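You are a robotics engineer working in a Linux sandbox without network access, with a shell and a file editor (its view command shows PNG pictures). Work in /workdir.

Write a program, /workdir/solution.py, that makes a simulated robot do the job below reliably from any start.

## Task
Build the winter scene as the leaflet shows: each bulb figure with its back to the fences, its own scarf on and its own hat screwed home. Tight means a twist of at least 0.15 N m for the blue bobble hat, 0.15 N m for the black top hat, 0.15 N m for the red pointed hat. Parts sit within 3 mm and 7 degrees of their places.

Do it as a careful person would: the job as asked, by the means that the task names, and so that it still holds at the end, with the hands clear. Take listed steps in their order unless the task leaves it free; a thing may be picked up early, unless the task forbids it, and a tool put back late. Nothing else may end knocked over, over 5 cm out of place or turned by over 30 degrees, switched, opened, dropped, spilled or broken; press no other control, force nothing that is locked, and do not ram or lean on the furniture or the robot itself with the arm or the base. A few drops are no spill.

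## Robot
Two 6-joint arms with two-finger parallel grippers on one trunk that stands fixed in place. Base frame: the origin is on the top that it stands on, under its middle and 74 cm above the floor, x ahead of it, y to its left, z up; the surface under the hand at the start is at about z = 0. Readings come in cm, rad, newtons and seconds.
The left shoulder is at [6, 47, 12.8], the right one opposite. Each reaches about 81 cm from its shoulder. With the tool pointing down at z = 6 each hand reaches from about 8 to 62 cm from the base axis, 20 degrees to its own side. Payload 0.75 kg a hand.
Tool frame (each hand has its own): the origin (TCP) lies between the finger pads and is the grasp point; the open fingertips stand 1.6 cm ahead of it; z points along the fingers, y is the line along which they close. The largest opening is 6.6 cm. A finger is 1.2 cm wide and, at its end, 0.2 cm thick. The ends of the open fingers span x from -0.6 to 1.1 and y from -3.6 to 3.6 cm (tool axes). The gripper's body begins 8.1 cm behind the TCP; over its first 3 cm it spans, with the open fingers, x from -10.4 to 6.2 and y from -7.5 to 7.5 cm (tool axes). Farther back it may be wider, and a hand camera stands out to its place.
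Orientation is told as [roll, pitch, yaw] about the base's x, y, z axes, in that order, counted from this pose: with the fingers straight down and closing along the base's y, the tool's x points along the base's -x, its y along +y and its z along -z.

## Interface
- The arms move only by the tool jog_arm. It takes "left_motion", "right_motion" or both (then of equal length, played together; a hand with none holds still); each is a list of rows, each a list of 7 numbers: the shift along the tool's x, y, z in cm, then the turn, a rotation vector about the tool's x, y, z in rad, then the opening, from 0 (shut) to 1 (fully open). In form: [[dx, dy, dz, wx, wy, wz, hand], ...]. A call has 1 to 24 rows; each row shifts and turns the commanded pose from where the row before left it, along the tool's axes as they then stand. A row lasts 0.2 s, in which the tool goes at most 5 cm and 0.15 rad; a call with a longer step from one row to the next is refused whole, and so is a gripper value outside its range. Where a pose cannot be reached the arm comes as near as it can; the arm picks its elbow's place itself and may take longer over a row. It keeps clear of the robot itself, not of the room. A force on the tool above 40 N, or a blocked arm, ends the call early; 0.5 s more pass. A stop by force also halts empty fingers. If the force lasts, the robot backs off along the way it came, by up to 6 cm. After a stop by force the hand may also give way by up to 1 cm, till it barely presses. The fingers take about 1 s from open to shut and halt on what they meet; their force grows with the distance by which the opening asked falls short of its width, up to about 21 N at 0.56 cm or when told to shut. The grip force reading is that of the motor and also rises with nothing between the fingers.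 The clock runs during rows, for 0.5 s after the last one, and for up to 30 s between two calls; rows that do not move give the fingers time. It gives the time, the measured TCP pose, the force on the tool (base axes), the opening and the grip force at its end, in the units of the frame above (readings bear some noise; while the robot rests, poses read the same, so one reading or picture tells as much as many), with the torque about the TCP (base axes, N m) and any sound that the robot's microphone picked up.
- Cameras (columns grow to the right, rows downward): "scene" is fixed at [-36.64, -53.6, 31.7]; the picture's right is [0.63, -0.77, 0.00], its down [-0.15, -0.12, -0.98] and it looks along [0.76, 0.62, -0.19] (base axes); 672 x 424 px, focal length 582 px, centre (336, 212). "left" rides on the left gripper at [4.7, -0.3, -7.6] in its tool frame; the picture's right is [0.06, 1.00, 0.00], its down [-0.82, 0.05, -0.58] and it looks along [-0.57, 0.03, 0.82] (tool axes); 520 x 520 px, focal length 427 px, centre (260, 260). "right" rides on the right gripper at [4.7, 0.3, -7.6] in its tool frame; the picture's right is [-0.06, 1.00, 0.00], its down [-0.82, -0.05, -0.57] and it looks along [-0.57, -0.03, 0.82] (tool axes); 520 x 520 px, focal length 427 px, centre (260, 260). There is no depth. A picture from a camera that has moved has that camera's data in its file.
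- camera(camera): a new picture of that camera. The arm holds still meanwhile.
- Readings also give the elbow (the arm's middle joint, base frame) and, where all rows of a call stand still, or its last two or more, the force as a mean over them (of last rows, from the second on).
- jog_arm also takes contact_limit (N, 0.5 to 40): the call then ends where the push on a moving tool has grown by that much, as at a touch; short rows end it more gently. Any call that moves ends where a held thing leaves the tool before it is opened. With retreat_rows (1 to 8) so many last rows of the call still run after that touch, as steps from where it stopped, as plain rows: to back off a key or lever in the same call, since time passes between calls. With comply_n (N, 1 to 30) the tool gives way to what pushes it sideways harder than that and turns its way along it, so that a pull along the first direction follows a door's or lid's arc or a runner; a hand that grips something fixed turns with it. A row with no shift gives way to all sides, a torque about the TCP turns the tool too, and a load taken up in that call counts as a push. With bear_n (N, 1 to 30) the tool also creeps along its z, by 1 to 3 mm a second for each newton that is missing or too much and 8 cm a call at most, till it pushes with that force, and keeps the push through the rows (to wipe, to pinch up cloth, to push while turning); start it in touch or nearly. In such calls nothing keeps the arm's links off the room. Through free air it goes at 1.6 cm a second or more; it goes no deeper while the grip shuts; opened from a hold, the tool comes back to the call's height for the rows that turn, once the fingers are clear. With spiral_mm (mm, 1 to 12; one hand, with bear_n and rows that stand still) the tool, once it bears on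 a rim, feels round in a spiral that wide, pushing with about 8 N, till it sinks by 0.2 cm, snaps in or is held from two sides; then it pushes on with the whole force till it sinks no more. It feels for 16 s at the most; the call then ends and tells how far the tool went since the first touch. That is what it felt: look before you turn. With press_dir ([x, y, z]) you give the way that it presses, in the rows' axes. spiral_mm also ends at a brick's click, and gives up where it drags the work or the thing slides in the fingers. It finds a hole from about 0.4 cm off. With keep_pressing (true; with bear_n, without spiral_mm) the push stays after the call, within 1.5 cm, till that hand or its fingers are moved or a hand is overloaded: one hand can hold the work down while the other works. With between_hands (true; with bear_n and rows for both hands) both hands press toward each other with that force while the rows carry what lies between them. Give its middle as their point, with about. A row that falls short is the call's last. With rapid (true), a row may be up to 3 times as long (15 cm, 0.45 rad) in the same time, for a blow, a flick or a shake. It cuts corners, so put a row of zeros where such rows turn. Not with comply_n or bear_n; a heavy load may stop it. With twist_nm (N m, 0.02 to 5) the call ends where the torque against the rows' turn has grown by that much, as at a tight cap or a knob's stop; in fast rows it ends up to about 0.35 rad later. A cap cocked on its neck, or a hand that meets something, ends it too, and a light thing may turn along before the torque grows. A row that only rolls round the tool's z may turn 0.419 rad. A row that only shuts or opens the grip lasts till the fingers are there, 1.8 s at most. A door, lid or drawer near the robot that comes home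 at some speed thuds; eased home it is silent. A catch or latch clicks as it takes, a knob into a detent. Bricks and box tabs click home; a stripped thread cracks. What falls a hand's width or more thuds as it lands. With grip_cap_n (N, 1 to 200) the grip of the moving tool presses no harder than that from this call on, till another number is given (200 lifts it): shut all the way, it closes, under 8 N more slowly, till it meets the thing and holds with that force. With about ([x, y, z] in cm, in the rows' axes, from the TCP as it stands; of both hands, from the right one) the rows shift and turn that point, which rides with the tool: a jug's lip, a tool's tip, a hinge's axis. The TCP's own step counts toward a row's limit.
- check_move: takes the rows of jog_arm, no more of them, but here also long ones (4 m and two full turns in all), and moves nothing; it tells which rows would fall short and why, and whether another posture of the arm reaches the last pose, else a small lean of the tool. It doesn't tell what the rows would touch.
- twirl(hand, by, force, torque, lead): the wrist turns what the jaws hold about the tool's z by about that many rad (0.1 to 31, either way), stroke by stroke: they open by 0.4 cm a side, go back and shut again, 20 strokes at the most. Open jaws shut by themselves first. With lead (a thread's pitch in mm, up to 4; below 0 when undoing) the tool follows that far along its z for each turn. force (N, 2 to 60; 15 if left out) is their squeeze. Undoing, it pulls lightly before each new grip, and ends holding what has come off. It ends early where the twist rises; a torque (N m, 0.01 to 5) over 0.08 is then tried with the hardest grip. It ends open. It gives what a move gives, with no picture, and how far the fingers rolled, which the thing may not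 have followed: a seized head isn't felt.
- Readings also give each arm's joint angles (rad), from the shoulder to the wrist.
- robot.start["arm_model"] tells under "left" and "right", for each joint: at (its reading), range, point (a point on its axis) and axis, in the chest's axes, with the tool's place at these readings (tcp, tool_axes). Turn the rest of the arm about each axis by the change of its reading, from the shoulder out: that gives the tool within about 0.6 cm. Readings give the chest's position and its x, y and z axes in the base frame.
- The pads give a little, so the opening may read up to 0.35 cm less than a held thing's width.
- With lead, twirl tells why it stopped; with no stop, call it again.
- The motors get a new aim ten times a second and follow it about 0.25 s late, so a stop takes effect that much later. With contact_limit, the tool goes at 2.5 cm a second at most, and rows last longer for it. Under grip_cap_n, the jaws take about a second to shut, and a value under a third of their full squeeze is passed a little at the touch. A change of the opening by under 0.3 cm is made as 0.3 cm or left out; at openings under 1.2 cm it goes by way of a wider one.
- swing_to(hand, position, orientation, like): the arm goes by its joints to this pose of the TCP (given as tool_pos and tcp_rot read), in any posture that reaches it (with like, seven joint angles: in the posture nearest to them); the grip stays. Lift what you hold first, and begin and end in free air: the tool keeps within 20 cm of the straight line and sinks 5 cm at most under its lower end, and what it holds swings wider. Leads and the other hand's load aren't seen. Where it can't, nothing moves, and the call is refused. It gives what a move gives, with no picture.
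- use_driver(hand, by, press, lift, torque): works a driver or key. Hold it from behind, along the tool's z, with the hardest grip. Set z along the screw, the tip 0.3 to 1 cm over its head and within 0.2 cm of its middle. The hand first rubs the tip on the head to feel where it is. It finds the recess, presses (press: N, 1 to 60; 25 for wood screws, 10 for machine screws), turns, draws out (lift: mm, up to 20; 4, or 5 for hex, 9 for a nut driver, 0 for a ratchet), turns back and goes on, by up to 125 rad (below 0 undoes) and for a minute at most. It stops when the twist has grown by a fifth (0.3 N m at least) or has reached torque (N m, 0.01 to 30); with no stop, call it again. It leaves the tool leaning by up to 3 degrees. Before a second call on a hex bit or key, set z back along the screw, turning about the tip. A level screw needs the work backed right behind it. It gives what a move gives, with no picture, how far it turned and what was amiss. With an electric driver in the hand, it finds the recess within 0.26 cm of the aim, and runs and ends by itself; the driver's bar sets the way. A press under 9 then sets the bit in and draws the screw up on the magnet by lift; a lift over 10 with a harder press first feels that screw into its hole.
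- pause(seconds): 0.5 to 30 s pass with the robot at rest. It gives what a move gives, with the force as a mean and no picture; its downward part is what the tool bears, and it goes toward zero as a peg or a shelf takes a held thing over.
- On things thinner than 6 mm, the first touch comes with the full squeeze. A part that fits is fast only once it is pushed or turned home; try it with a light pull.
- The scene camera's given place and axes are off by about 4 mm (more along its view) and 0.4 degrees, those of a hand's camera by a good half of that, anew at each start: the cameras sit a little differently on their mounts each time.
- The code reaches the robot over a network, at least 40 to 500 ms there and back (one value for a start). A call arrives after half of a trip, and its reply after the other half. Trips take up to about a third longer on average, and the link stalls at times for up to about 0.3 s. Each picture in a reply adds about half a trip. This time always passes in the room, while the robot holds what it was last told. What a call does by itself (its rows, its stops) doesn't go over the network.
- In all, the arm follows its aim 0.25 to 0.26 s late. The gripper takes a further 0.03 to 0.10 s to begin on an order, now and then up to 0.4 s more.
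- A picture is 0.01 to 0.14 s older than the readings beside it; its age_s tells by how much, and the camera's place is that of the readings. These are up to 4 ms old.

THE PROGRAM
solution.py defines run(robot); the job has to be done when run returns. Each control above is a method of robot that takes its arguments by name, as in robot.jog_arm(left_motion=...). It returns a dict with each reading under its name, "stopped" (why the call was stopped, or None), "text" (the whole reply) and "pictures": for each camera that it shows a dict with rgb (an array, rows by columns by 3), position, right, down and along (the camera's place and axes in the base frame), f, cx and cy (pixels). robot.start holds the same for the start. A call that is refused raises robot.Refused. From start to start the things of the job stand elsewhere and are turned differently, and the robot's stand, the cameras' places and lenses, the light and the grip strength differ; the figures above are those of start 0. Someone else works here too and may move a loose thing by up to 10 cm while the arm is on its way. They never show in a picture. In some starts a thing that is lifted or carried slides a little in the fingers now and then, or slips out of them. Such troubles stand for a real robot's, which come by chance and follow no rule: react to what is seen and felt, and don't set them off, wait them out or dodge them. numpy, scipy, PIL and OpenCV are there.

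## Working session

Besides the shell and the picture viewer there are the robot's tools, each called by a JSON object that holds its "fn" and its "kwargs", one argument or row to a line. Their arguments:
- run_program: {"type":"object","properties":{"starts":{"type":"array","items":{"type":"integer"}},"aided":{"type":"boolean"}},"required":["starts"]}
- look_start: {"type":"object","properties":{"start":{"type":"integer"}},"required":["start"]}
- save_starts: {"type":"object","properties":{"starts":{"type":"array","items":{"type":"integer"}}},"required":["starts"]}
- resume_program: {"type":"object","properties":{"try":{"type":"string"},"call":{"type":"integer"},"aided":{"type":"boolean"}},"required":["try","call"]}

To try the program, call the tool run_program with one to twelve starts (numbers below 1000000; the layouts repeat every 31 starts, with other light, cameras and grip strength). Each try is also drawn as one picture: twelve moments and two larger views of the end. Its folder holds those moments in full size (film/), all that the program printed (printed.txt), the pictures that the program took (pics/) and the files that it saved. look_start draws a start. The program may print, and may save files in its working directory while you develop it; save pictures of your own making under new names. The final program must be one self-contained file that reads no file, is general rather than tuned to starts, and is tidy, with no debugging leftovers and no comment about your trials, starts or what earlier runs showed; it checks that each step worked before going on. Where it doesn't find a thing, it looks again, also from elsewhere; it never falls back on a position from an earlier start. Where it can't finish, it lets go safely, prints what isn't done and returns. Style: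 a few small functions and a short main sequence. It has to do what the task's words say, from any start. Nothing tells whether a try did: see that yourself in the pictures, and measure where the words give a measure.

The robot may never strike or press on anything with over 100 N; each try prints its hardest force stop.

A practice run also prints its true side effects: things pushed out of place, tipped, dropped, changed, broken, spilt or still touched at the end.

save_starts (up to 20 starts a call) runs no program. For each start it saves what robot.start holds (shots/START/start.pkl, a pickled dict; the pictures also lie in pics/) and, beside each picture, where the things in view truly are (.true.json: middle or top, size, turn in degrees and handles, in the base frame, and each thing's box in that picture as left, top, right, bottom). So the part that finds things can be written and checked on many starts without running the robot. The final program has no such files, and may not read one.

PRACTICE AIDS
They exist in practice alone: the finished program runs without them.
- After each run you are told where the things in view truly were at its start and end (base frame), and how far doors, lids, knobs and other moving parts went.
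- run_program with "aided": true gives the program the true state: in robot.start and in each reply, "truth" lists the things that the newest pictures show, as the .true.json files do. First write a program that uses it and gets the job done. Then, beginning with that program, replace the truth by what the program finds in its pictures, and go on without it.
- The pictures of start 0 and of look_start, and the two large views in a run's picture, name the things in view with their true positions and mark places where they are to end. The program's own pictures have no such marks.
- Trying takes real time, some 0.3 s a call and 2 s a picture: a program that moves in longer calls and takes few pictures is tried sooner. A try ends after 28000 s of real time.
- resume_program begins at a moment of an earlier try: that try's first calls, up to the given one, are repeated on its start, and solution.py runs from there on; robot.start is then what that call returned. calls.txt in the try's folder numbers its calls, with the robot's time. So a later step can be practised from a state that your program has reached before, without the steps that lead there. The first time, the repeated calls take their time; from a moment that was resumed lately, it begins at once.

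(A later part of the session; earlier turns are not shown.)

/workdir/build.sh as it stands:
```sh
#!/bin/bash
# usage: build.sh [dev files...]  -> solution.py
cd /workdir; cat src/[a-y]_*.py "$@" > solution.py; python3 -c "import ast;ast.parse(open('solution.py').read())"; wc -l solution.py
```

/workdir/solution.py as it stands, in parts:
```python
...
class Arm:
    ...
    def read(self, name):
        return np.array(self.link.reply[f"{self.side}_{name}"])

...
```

```bash
cd /workdir; cat src/k_see.py src/z_main.py
```

```text
# ---------------------------------------------------------------- looking about

PLAQUE_GUESSES = ((32, 5, 0), (28, -10, 0), (28, 20, 0))
TABLE_POINTS = ((26, -12), (26, -32), (46, -32), (46, -12), (44, 6), (24, 6), (26, 26), (26, 46), (48, 46), (48, 26))


def calibrate_arms(scene):
    """Finds the plaque and, from its looks from many sides, the errors of both arms. Returns the views."""
    plaque, sightings, views, odd = scene.plaque, [], [], False
    for k in range(48):
        wanting = [arm for arm in scene.arms if sum(view.arm is arm for view, *_ in sightings) < 8]
        if not wanting:
            break
        arm, own = wanting[0], [view for view in views if view.arm is wanting[0]]
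        if not views or views[-1].arm is not arm:
            park(scene, scene.other(arm))
        target, distances = (PLAQUE_GUESSES[k % 3], (38,)) if plaque.pose is None else (plaque.pose[:3, 3], (32, 38))
        view = look(scene, arm, target, distances, (65, 50, 75)[k % 3] * DEG, own, [plaque])
        views += [view] if view else []
        fit = view and sight_plaque(view, plaque.pose)
        if fit:
            sightings.append((view, inv(view.pose) @ fit.pose, fit.information))
            plaque.pose, misses = calibrate(scene.arms, sightings, fit.pose)
            if misses.max() > 15:  # once, the sighting is bad; twice running, the plaque has been moved
                sightings = sightings[-1:] if odd else sightings[:-1]
                plaque.pose, _ = calibrate(scene.arms, sightings, plaque.pose)
            odd = misses.max() > 15 and not odd
    else:
        raise Trouble("the plaque is not found")
    for view in views:
        view.place()
    for arm in scene.arms:
        arm.table_colour = table_colour([view for view, *_ in sightings if view.arm is arm], plaque.pose)
    return views


def look_at(scene, points, distances, slope, earlier=(), without=(), floor=13.0):
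    """A list with a picture of the points by an empty hand: the nearer one, till it has had its turns."""
    def cost(arm):
        return length(arm.chain.shoulder - np.atleast_2d(points)[0]) + 25 * max(sum(view.arm is arm for view in earlier) - 2, 0)

    for arm in sorted(scene.arms, key=cost):
        mate = scene.other(arm)
        for make_way in () if arm.load else (False,) if mate.load else (False, True):
            if make_way:
                park(scene, mate)
            view = look(scene, arm, points, distances, slope * DEG, earlier, without, floor)
            if view:
                return [view]
    return []


def look_over(scene, spots):
    """Two pictures of each of these spots on the table."""
    views = []
    for x, y in spots:
        first = look_at(scene, (x, y, 3), (34, 40), 70, (), scene.things)
        views += first + look_at(scene, (x, y, 3), (34, 40), 50, first, scene.things)
    return views


def find_in(scene, thing, views, near):
    """Finds the thing in the views, first near a point and then anywhere; returns whether it is found."""
    fit = find(thing, views, scene.pieces(), near, 18)
    if fit.merit < SURE + 0.05:
        fit = max(fit, find(thing, views, scene.pieces()), key=lambda fit: fit.merit)
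    return thing.adopt(fit)


def survey(scene):
    """Looks over the whole table and finds what is on it, the most striking things first."""
    views = calibrate_arms(scene) + look_over(scene, TABLE_POINTS)
    views += [view for y in (-8, 18) for view in look_at(scene, (58, y, 8), (46,), 35)]
    (penguin, snowman, elf), scarves, (bobble_hat, top_hat, pointed_hat), fences, trees = scene.steps
    scene.ground, scene.furniture = Ground(views), []
    found = [thing.middle for thing in scarves if thing.adopt(find(thing, views, scene.pieces()))]
    scene.furniture = scene.ground.furniture(views, np.median(found or [(30, -20, 0)], 0))
    for thing in (bobble_hat, pointed_hat, *trees, elf, snowman, penguin, top_hat, *fences):
        _, board_pose = scene.furniture[0 if thing.snug else 1]
        find_in(scene, thing, views, board_pose[:3, 3])


def follow_plaque(scene):
    """Looks whether the plaque has been moved; a new place is believed once a second picture bears it out."""
    plaque, others, views, places = scene.plaque, scene.pieces([scene.plaque]), [], [scene.plaque.pose]
    for _ in range(8):
        for view in look_at(scene, carry(places[-1], PLAQUE.rim[::12] + 0.2 * UP), (38, 45), 65, views, [plaque]):
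            for T in places:
                fit = fit_outline(PLAQUE, T, [view], doubt(0.02, 0.4, 0.004, 0.1), others, (9, 7, 5, 4, 3, 2, 2))
                apart = length(carry(fit.pose, PLAQUE.rim) - carry(T, PLAQUE.rim)).max()
                if fit.good(18, 0.75) and apart < 0.5:
                    scene.move_base(plaque, T if apart < 0.3 else flattened(fit.pose))
                    return
            fit = sight_plaque(view, plaque.pose, others)
            if fit:
                places.append(fit_outline(PLAQUE, flattened(fit.pose), [view], doubt(0.05, 1, 0.0005, 0.01), others).pose)
            views.append(view)
    raise Trouble("the plaque is not seen")


def inspect(scene, thing):
    """Looks closely at a thing, at a figure till its face shows; returns whether it is about where it was thought to be."""
    views, others, there = [], scene.pieces([thing]), False
    for count in range(1, 7):
        points = carry(thing.pose, thing.shape.points[::len(thing.shape.points) // 10])
        views += look_at(scene, points, (24, 30, 37), 45, views, [thing, thing.base, *scene.riders(thing)])
        if count > 1 and views:
            fit = find_near(thing, views, others)
            if fit.merit < SURE + 0.2 and thing.middle[2] < 7:
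                fit = max(fit, find(thing, views, others, thing.middle, 3.5), key=lambda fit: fit.merit)
            there = thing.adopt(fit)
            faceless = thing.shape.marks and lean(thing.pose) < 45 * DEG and not thing.face_seen
            if (fit.merit > SURE or count > 3) and not (there and faceless):
                break
    return there


def locate(scene, thing):
    """Makes sure where a thing is; one that is gone is sought near where it was, then all over the table."""
    if thing.pose is not None and inspect(scene, thing):
        return
    thing.lose()
    for near in (None,) if thing.last_seen is None else (thing.last_seen, None):
        views = look_over(scene, TABLE_POINTS if near is None else near[:2] + grid((-5, 5), (-5, 5)))
        if thing.adopt(find(thing, views, scene.pieces(), near, 16)) and inspect(scene, thing):
            return
        thing.lose()
    raise Trouble(f"the {thing.name} is not found")


def last_look(scene, arm, thing):
    """Corrects the thing's pose by what the hand sees that is about to take it. One picture tells nothing of distance."""
    view, others = scene.picture(arm), scene.pieces([thing])
    across = axes_along(thing.middle - view.eye)[:, :2]
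    guesses = [shift(*across @ step) @ thing.pose for step in grid(*[(0, -0.45, 0.45)] * 2)]
    fits = [fit_outline(thing.shape, T, [view], doubt(0.01, 0.1), others, (12, 8, 5, 3)) for T in guesses]
    masked = masks_for(thing, thing.pose, [view], others)
    for fit in fits:
        fit.likeness = likeness(thing.shape, fit.pose[None], masked)[0]
    moves = [(carry(fit.pose, thing.shape.middle) - thing.middle) @ across for fit in fits]
    fit, move = max(zip(fits, moves), key=lambda pair: pair[0].support + pair[0].likeness - 0.3 * pair[1] @ pair[1])
    if fit.likeness < 0.05 and fit.support < 0.4:
        raise Trouble(f"the {thing.name} is no longer where it was")
    thing.pose = shift(*across @ move) @ thing.pose
    return fit


def lined_up(scene, base, views, others, focus):
    """Finds where the plaque or a figure now stands, and returns the views corrected so that each has it just there."""
    upright = doubt(0.02, 0.3, 0.0005, 0.01) if base is scene.plaque else doubt(0.01, 0.15, 0.004, 0.02)
    fit = fit_outline(base.shape, base.pose, views, upright, others, (9, 7, 5, 3, 3))
    if not fit.good(30, 0.3):
        raise Trouble(f"the {base.name} is no longer where it was")
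    scene.move_base(base, fit.pose)
    fits = [fit_outline(base.shape, base.pose, [view], doubt(0.25 * DEG, 0.1), others, (5, 3, 2, 2), focus=focus) for view in views]
    return [view.moved(base.pose @ inv(fit.pose)) for view, fit in zip(views, fits)]


def fit_load(arm, views, others, turn, move):
    """The fit of what the arm holds, which may have slid by about this much; it is truest at the tips."""
    shape, guess = arm.load.shape, arm.tool @ arm.grip
    masked = [(view, view.unexplained(view.robot[1:3])) for view in views]
    fit = max((fit_outline(shape, guess, views, doubt(2 * turn, 2 * move), others, (9, 7, 5, 4, 3, 2), start)
               for start in poses_near(shape, guess, masked, turn, move)), key=lambda fit: fit.count)
    fit.pose = fit_outline(shape, fit.pose, views, doubt(0.15, 0.3, 0.004), others, (4, 3, 2, 2),
                           focus=carry(fit.pose, arm.load.tips)).pose
    return fit


def sight_load(scene, arm, base=None):
    """Measures how the held thing lies in the fingers, as seen against the base that it is to go into or onto."""
    thing, T, views = arm.load, arm.tool @ arm.grip, []
    points = np.r_[carry(T, thing.shape.points[::len(thing.shape.points) // 12]), [T[:3, 3] - UP] * 6]
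    for turn, move in ((0.1, 0.4), (0.3, 1.0)):
        for _ in range(2):
            views += look_at(scene, points, (19, 24, 30, 38), 28, views, [thing, base], 7.5)
        arm.check_load()
        seen = views + [scene.picture(arm)]
        if base:
            seen = lined_up(scene, base, seen, scene.pieces([scene.plaque, base]) + [(thing.shape, T)], carry(T, thing.tips) - UP)
        seen = [view.moved(arm.tool @ inv(view.tools[arm])) for view in seen]
        fit = fit_load(arm, seen, scene.pieces([scene.plaque]), turn, move)
        if fit.good(50, 0.38):
            arm.grip = inv(arm.tool) @ fit.pose
            return
    raise Unseen(f"the {thing.name} is not seen well in the fingers")


def has_come_along(scene, arm):
    """Whether the held hat has caught its thread and lifted its figure, as the figure's scarf shows."""
    hat, ring = arm.load, scene.riders(arm.load.base)[0]
    views = look_at(scene, carry(ring.pose, ring.shape.points[::12]), (24, 30, 38), 28, (), [hat, hat.base, ring], 7.5)
    lifted = shift(*(arm.tool @ arm.grip - hat.places()[0])[:3, 3]) @ ring.pose
    down, up = likeness(ring.shape, np.array([ring.pose, lifted]), masks_for(ring, ring.pose, views, scene.pieces([ring])))
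    return up > down + 0.05


def review(scene):
    """Looks over what has been placed; what is in doubt no longer counts as placed."""
    follow_plaque(scene)
    views = []
    for x in (-8, 8, -8, 8):
        views += look_at(scene, carry(scene.plaque.pose, (x, 0, 7)), (32, 38), 45, views, scene.things)
    for thing in scene.things:
        if thing.placed:
            thing.settle()
    for thing in scene.things:
        if thing.placed and not scene.covered(thing):
            fit = find_near(thing, views, scene.pieces([thing]))
            thing.placed = fit.merit > SURE and thing.in_place(fit.pose)


# ---------------------------------------------------------------- main sequence

def persist(action, *arguments):
    """Does something, and up to twice more if it gives trouble, unless a held thing has been lost."""
    for _ in range(2):
        try:
            return action(*arguments)
        except Dropped:
            raise
        except Trouble as trouble:
            print(f"Trying again: {trouble}.")
    return action(*arguments)


def bring(scene, thing):
    """Takes a thing to its place, or to where it can be taken better."""
    moves = plan_moves(scene, thing)
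    final = moves[-1]
    spot = inv(thing.base.pose) @ final.end
    pick_up(scene, thing, moves[0])
    for give, take in itertools.pairwise(moves):
        persist(hand_over, scene, give, take)
        park(scene, give.arm)
    if final.last:
        persist(put_in, scene, final.arm, spot)
        if final.arm.load:
            persist(put_in, scene, final.arm, shift(*final.arm.load.spot))
    else:
        set_down(scene, final.arm, final.end)


def retrieve(scene, hat):
    """Sees to a hat that was put on and is not in its place: it sits askew, has taken its figure along, or has come off."""
    figure = hat.base
    if hat.in_place(hat.pose, 10 * DEG):
        screw_home(scene, hat)
    elif inspect(scene, figure) and figure.in_place(figure.pose):
        hat.caught, hat.turned, hat.tight = False, 0.0, False
    else:
        scene.join(hat, hat.pose @ shift(z=hat.sunk - hat.spot[2]))


def advance(scene, thing):
    """Brings a thing one move nearer to being done; returns whether it had to be touched."""
    locate(scene, thing)
    if thing.tries > 1 and not thing.in_place(thing.pose):
        follow_plaque(scene)
    if thing.in_place(thing.pose):
        thing.settle()
        if thing.bare:
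            scene.part(thing)
        if thing.done:
            return False
        screw_home(scene, thing)
    elif thing.caught:
        retrieve(scene, thing)
    elif thing.in_place(thing.pose, 9 * DEG) and (thing.tries % 4 or scene.covered(thing)):
        set_upright(scene, thing)
    else:
        bring(scene, thing)
    return True


def free_hands(scene):
    """Sets down what the hands hold and draws both arms back."""
    for arm in scene.arms:
        with suppress(Trouble):
            if arm.load:
                put_away(scene, arm)
    for arm in scene.arms:
        with suppress(Trouble):
            park(scene, arm)


def next_thing(steps):
    """Of the earliest step that is not finished, the part that has given the least trouble."""
    for step in steps:
        undone = [thing for thing in step if not thing.done]
        if undone:
            return min(undone, key=lambda thing: thing.troubles)
    return None


def build(scene, steps):
    """Works through the steps in their order, and looks the work over at the end and after any trouble."""
    touched = False
    while touched or next_thing(steps):
        thing = next_thing(steps)
        if not thing:
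            persist(review, scene)
            touched = False
        elif thing.troubles > 5 or thing.tries > 14:
            return
        else:
            thing.tries += 1
            try:
                touched |= advance(scene, thing)
            except Trouble as trouble:
                print(f"Trying again: {trouble}.")
                thing.troubles += 1
                free_hands(scene)
                persist(review, scene)


def run(robot):
    scene = Scene(robot)
    try:
        persist(survey, scene)
        with suppress(Trouble):
            persist(shift_plaque, scene)
        build(scene, scene.steps)
    except (Trouble, robot.Refused) as trouble:
        print(f"Stopped: {trouble}.")
    free_hands(scene)
    undone = [thing.name for thing in scene.things if not thing.done]
    print("Not done: " + ", ".join(undone) + "." if undone else "The winter scene is built.")
```

```bash
cd /workdir; cat src/l_hands.py
```

```text
# ---------------------------------------------------------------- taking and placing

def draw_off(arm, thing, grip):
    """Opens the fingers and draws them off the thing; slowly, since it may cling to a pad."""
    arm.set_opening(thing.jaws_for(grip, arm.tool @ grip))
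    glide(arm, arm.chain.tool(postures_for(arm, thing, arm.tool @ grip, grip)[2]), 0.3)


def loosen(arm, roll):
    """Opens the fingers a little and rolls them: a tip that has dug into a hat would take it along, but it slips out sideways."""
    arm.set_opening(arm.width + 0.6)
    arm.jog([np.array([0, 0, roll / 7, 0, 0, 0])] * 7)


def roomier_roll(scene, arm, angle):
    """The roll of the hand by this angle, one way or the other, that leaves it more room."""
    def room(roll):
        q = arm.q + [0, 0, 0, 0, 0, arm.chain.sign * roll]
        return min(gap_between(arm.pieces(q)[:1], scene.around(arm.load)), 20 * arm.chain.slack(q))

    return max(angle, -angle, key=room)


def let_go(arm):
    """Leaves the held thing where it is."""
    arm.relax()
    thing, arm.load = arm.load, None
    thing.pose, thing.face_seen = arm.tool @ arm.grip, False
    draw_off(arm, thing, arm.grip)


def approach(scene, arm, thing, start, grip, rise=0.0):
    """Brings the open fingers before a thing whose pose counts as start; returns that pose as the hand then sees it."""
    turn = inv(thing.pose) @ start
    *later, off = postures_for(arm, thing, start, grip, rise)
    arm.set_opening(thing.jaws_for(grip, start))
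    go_to(scene, arm, off, later)
    if thing is not scene.plaque:
        last_look(scene, arm, thing)
    return thing.pose @ turn


def take_hold(arm, thing, start, grip):
    """Brings the fingers round the thing and shuts them; returns the grip that they then have."""
    T = start @ inv(grip)
    if length((arm.tool - T)[:3, 3]) < 1 or ease_to(arm, T):
        edge_to(arm, T)
        miss = step_between(arm.tool, T)
        arm.set_opening(0)
        if abs(arm.width - thing.width_in(grip)) < 0.45:
            return nudged(np.eye(4), miss * [0, 1, 0, 1, 0, 1]) @ grip
    draw_off(arm, thing, grip)
    raise Trouble(f"the fingers have missed the {thing.name}")


def grasp(scene, arm, thing, start, grip, rise=0.0):
    return take_hold(arm, thing, approach(scene, arm, thing, start, grip, rise), grip)


def pick_up(scene, thing, move):
    arm, lift = move.arm, lift_for(thing)
    arm.grip, arm.load = grasp(scene, arm, thing, move.start, move.grip, lift), thing
    glide(arm, shift(z=lift) @ arm.tool, 0.6)


def hand_over(scene, give, take):
    """Passes the held thing from one hand to the other."""
    giver, taker, thing = give.arm, take.arm, give.arm.load
    go_to(scene, giver, giver.chain.solve(give.end @ inv(give.grip)))
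    sight_load(scene, giver)
    ease_to(giver, give.end @ inv(giver.grip), (1, 1))
    thing.pose = giver.tool @ giver.grip
    grip = grasp(scene, taker, thing, thing.pose @ inv(give.end) @ take.start, take.grip)
    let_go(giver)
    taker.grip, taker.load = grip, thing
    taker.check_load()


def height_over(arm, place):
    return (arm.tool @ arm.grip)[2, 3] - place[2, 3]


def line_up(arm, goal, within):
    """Lowers the held thing through the air, over and over, until it comes to rest this near the goal.

    Sticky joints land a little differently each time; after a steady descent they go on straight.
    """
    outward = unit((goal[:3, 3] - arm.chain.shoulder) * [1, 1, 0])
    sideways, stick = np.cross(UP, outward), FRICTION_LAG[0] * length(goal[:3, 3] - arm.chain.shoulder)
    for attempt in range(14):
        here = arm.tool @ arm.grip
        miss, turn = goal[:3, 3] - here[:3, 3], rot_vector(goal[:3, :3] @ here[:3, :3].T)
        askew = length(turn * [1, 1, 1.6]) > 0.9 * DEG + within / 10
        if attempt and length(miss * [1, 1, 0.35]) < within * (1 + attempt / 12) and not askew:
            return
        if askew:
            turned = pose(rot(turn) @ arm.aim[:3, :3], arm.aim[:3, 3] + np.cross(turn, arm.tool[:3, 3] - here[:3, 3]) + UP)
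            arm.jog(arm.steps_through([arm.motors.solve(turned)], 1))
        swing = not attempt or askew or abs(miss @ sideways) > 0.6 * within
        miss = miss * (1 if attempt < 2 else 0.7) - (0 if swing else (miss @ sideways) * sideways) - askew * UP
        rows = zip((1.2, 1.5, 1.5, 1.5, 1.25, 1, 0.75, 0.5, 0.25, 0), (0, -2, -2, -0.5, 1, 1, 0, 0, 0, 0))
        if not arm.slide([miss + up * UP + swing * side * stick * sideways for up, side in rows]):
            raise Trouble(f"the {arm.side} arm does not bring the {arm.load.name} over its place")


def sink(arm, depth, slack):
    """Lowers the tool in small steps; returns whether it went down this far without being held up."""
    top = arm.tool[2, 3]
    for asked in itertools.count(0.2, 0.2):
        arm.slide([-0.1 * UP, -0.2 * UP])
        gone = top - arm.tool[2, 3]
        if gone > depth or asked - gone > slack:
            return gone > depth


def press_home(arm, place):
    """Lowers the held thing till it bears lightly on something; returns whether it has got to the place."""
    sink(arm, height_over(arm, place) + 0.4, 0.5)
    return height_over(arm, place) < (0.75 if arm.load.thread else 0.3)


def enter(arm, place, attempt):
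    """Takes the held thing from over its place into the mouth of it; returns whether it has gone in."""
    thing = arm.load
    if not (thing.snug or thing.thread):
        return ease_to(arm, place @ shift(z=thing.depth + 0.3) @ inv(arm.grip), (1,)) and \
            ease_to(arm, place @ shift(z=1.5) @ inv(arm.grip))
    aside = 0.04 * max(attempt - 1, 0) ** 0.5 * rot_z(2.4 * attempt)[:, 0]
    line_up(arm, place @ shift(*aside[:2], thing.depth + 0.3), 0.045 if thing.snug else 0.08)
    sunk = sink(arm, height_over(arm, place) - thing.depth + 0.3, 0.45)
    return sunk or (thing.thread > 0 and height_over(arm, place) < thing.depth - 0.15)


def postures_at(arm, place):
    """The postures in which the held thing goes into a place, unless it lies in the fingers so that the wrist cannot turn it there."""
    postures = postures_for(arm, arm.load, place, arm.grip, rise_for(arm.load))
    if abs(postures[0, 5]) > arm.chain.high[5] - 0.02:
        raise Trouble(f"the {arm.load.name} has to be taken anew")
    return postures


def put_in(scene, arm, spot):
    """Puts the held thing into its place, given in its base's frame; where it is held up, it is raised and measured again.

    If a hat then takes its figure along, the hand is left holding that.
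    """
    thing, rise = arm.load, rise_for(arm.load)
    follow_plaque(scene)
    at, over, off = postures_at(arm, thing.base.pose @ spot)
    go_to(scene, arm, over, (at, off))
    for attempt in range(10):
        ease_to(arm, thing.base.pose @ spot @ shift(z=thing.depth + 0.6 * (rise - thing.depth)) @ inv(arm.grip), (1,))
        sight_load(scene, arm, thing.base)
        place = thing.base.pose @ spot
        postures_at(arm, place)
        if enter(arm, place, attempt) and press_home(arm, place):
            break
        way = rise - height_over(arm, place) + 0.5
        arm.slide([UP * height for height in np.linspace(0, way, 5)[1:]])
        if thing.thread and has_come_along(scene, arm):
            arm.load, arm.grip = thing.base, arm.grip @ inv(spot)
            scene.join(thing, arm.tool @ arm.grip)
            return
    else:
        raise Trouble(f"the {thing.name} does not go into its place")
    if thing.thread or thing.bare:
        loosen(arm, roomier_roll(scene, arm, 0.28))
    let_go(arm)
    thing.pose, thing.caught = place, thing.thread > 0


def set_upright(scene, thing):
    """Rights a part that leans in its place, without lifting it out."""
    move = plan_moves(scene, thing)[0]
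    arm = move.arm
    arm.grip, arm.load = grasp(scene, arm, thing, move.start, move.grip), thing
    ease_to(arm, thing.nearest_place(move.start) @ inv(arm.grip), (1, 1))
    let_go(arm)


def set_down(scene, arm, rest):
    """Sets the held thing down on the table."""
    at, over, off = postures_for(arm, arm.load, rest, arm.grip, 2.6)
    go_to(scene, arm, over, (at, off))
    with suppress(Unseen):
        sight_load(scene, arm)
    rest = rest @ pose(rot_z(heading(inv(rest) @ arm.tool @ arm.grip)))
    if not ease_to(arm, shift(z=0.4) @ rest @ inv(arm.grip), (0.5, 1)):
        raise Trouble(f"the {arm.load.name} does not get down to the table")
    press_home(arm, rest)
    let_go(arm)


def put_away(scene, arm):
    """Sets down what the arm holds wherever there is room for it, or else where it is."""
    thing = arm.load
    thing.pose = arm.tool @ arm.grip
    ways = (Holds(arm, thing, ends, [arm.grip], 2.6, scene.around(thing), 0.2)
            for lying in (not thing.stands, thing.stands) for ends in rests(scene, thing, lying))
    for holds in itertools.islice((holds for holds in ways if holds.best()[0] < np.inf), 3):
        with suppress(Trouble):
            set_down(scene, arm, holds.pose_for(0))
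        if not arm.load:
            return
    sink(arm, 30, 0.8)
    let_go(arm)


def shift_plaque(scene):
    """Where the arms reach the plaque badly, slides it a little, pinched at the front of its middle pocket."""
    follow_plaque(scene)
    plaque, goal = scene.plaque, better_plaque_pose(scene)
    if goal is None:
        return
    grips = [plaque.pinches[0].grip(turn, pitch) for turn, pitch in grid((0, 180), (0, -20, 20)) * DEG]
    holds = [[Holds(arm, plaque, [T], grips, 0, scene.around(plaque)) for T in (plaque.pose, goal)] for arm in scene.arms]
    cost, arm, grip = min(((here.best(g)[0] + there.best(g)[0], here.arm, grip) for here, there in holds
                           for g, grip in enumerate(grips)), key=lambda option: option[0])
    if cost < np.inf:
        grip = grasp(scene, arm, plaque, plaque.pose, grip)
        free_sag = arm.sag.copy()
        for _ in range(2):
            glide(arm, goal @ inv(grip), 0.4, still=1)
            arm.learn()
        arm.sag = free_sag
        arm.relax()
        plaque.pose = flattened(arm.tool @ grip)
        draw_off(arm, plaque, grip)


# ---------------------------------------------------------------- screwing

STROKE = 1.92
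SEATED, ENOUGH, TIGHT = 0.09, 0.17, 0.21  # N m; not far above, the fingers slip round a hat and lever it aside


def screwing_hold(scene, hat):
    """The arm and the grip with which the hat is best turned from straight above, through a whole stroke."""
    options, place = [], shift(*hat.places()[0][:3, 3])
    for arm in scene.arms:
        outward = np.arctan2(*(hat.middle - arm.chain.shoulder)[1::-1])
        grips = [hat.pinches[0].grip(outward + share * STROKE) for share in (0.5, 0.25, 0, -0.25, -0.5)]
        holds = Holds(arm, hat, [place], grips, hat.sunk - hat.thread, scene.around(hat), 0)
        options.append((max(holds.best(g)[0] for g in range(len(grips))), arm, grips[0]))
    cost, arm, grip = min(options, key=lambda option: option[0])
    if cost == np.inf:
        raise Trouble(f"no hand reaches the {hat.name} from above")
    return arm, grip


def stroke(arm, hat, grip, angle, twist):
    """Takes the hat anew, turns it by the angle and lets go; returns whether the twist has ended the stroke early."""
    start = pose(rot_z(-STROKE * (angle < 0)), hat.pose[:3, 3])
    back = step_between(arm.tool, start @ inv(grip))
    arm.jog([back * [0, 0, 0.125, 0, 0, 0]] * 8)
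    take_hold(arm, hat, start, grip)
    if arm.lead[2] > 0:  # while it rolls, the hand creeps up to its aim and would take the figure along
        arm.slide([-arm.lead * UP])
    before, sunk = arm.tool, hat.sunk
    arm.jog([np.array([0, 0, 1, 0, 0, PITCH]) * angle / 24] * 24, twist_nm=twist)
    held_fast = "torque" in (arm.link.reply["stopped"] or "")
    hat.turned += step_between(before, arm.tool)[2]
    hat.pose = shift(z=sunk - hat.sunk) @ hat.pose
    if arm.width < 0.8 * hat.width_in(grip):
        arm.slide([UP * height for height in np.linspace(0.5, 7, 14)])
        raise Trouble(f"the fingers have slipped off the {hat.name}")
    loosen(arm, -0.35 * np.sign(angle))
    arm.set_opening(hat.jaws_for(grip, hat.pose))
    return held_fast


def screw_home(scene, hat):
    """Screws the hat on, quickly down to its seat and then slowly till it is tight. One that jams early is undone."""
    arm, grip = screwing_hold(scene, hat)
    approach(scene, arm, hat, shift(*hat.pose[:3, 3]), grip)
    whole, fast = hat.thread / PITCH, False
    while not fast and hat.turned < 2 * whole:
        fast = stroke(arm, hat, grip, STROKE, SEATED) and any(stroke(arm, hat, grip, 0.42, twist) for twist in (TIGHT, TIGHT, ENOUGH))
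    hat.placed, hat.tight = False, fast and hat.turned > 0.8 * whole
    for _ in range(0 if hat.tight else 1 + int(min(hat.turned, whole) / STROKE)):
        stroke(arm, hat, grip, -STROKE, 2 * TIGHT)
    draw_off(arm, hat, grip)
    if not hat.tight:
        hat.turned = 0.0
        raise Trouble(f"the {hat.name} has not taken its thread")
```

```bash
cd /workdir; ./build.sh src/z_main.py; python3 - <<'E'
import ast,re,collections
s=open('solution.py').read()
t=ast.parse(s)
names=collections.Counter(re.findall(r'[A-Za-z_][A-Za-z_0-9]*',s))
for n in ast.walk(t):
    if isinstance(n,(ast.FunctionDef,ast.ClassDef)) and names[n.name]<2 and not n.name.startswith('__'): print('unused def',n.name)
    if isinstance(n,ast.Attribute) and isinstance(n.ctx,ast.Store) and names[n.attr]<2: print('unused attr',n.attr)
for n in t.body:
    if isinstance(n,ast.Assign):
        for m in ast.walk(n):
            if isinstance(m,ast.Name) and isinstance(m.ctx,ast.Store) and names[m.id]<2: print('unused const',m.id)
    if isinstance(n,(ast.Import,ast.ImportFrom)):
        for a in n.names:
            if names[(a.asname or a.name)]<2: print('unused import',a.name)
for f in ast.walk(t):
    if isinstance(f,ast.FunctionDef):
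        st={m.id for m in ast.walk(f) if isinstance(m,ast.Name) and isinstance(m.ctx,ast.Store)}|{a.arg for a in f.args.args}
        ld={m.id for m in ast.walk(f) if isinstance(m,ast.Name) and isinstance(m.ctx,ast.Load)}
        u=st-ld-{'_','self'}
        if u: print(f.name,u)
print(max(len(l) for l in s.splitlines()), sum(len(l)>125 for l in s.splitlines()))
E
grep -n -i -E "start [0-9]|trial|debug|truth|open\(" solution.py; cp solution.py old/solution_1745.py
```

```text
2369 solution.py
unused def run
136 28
```

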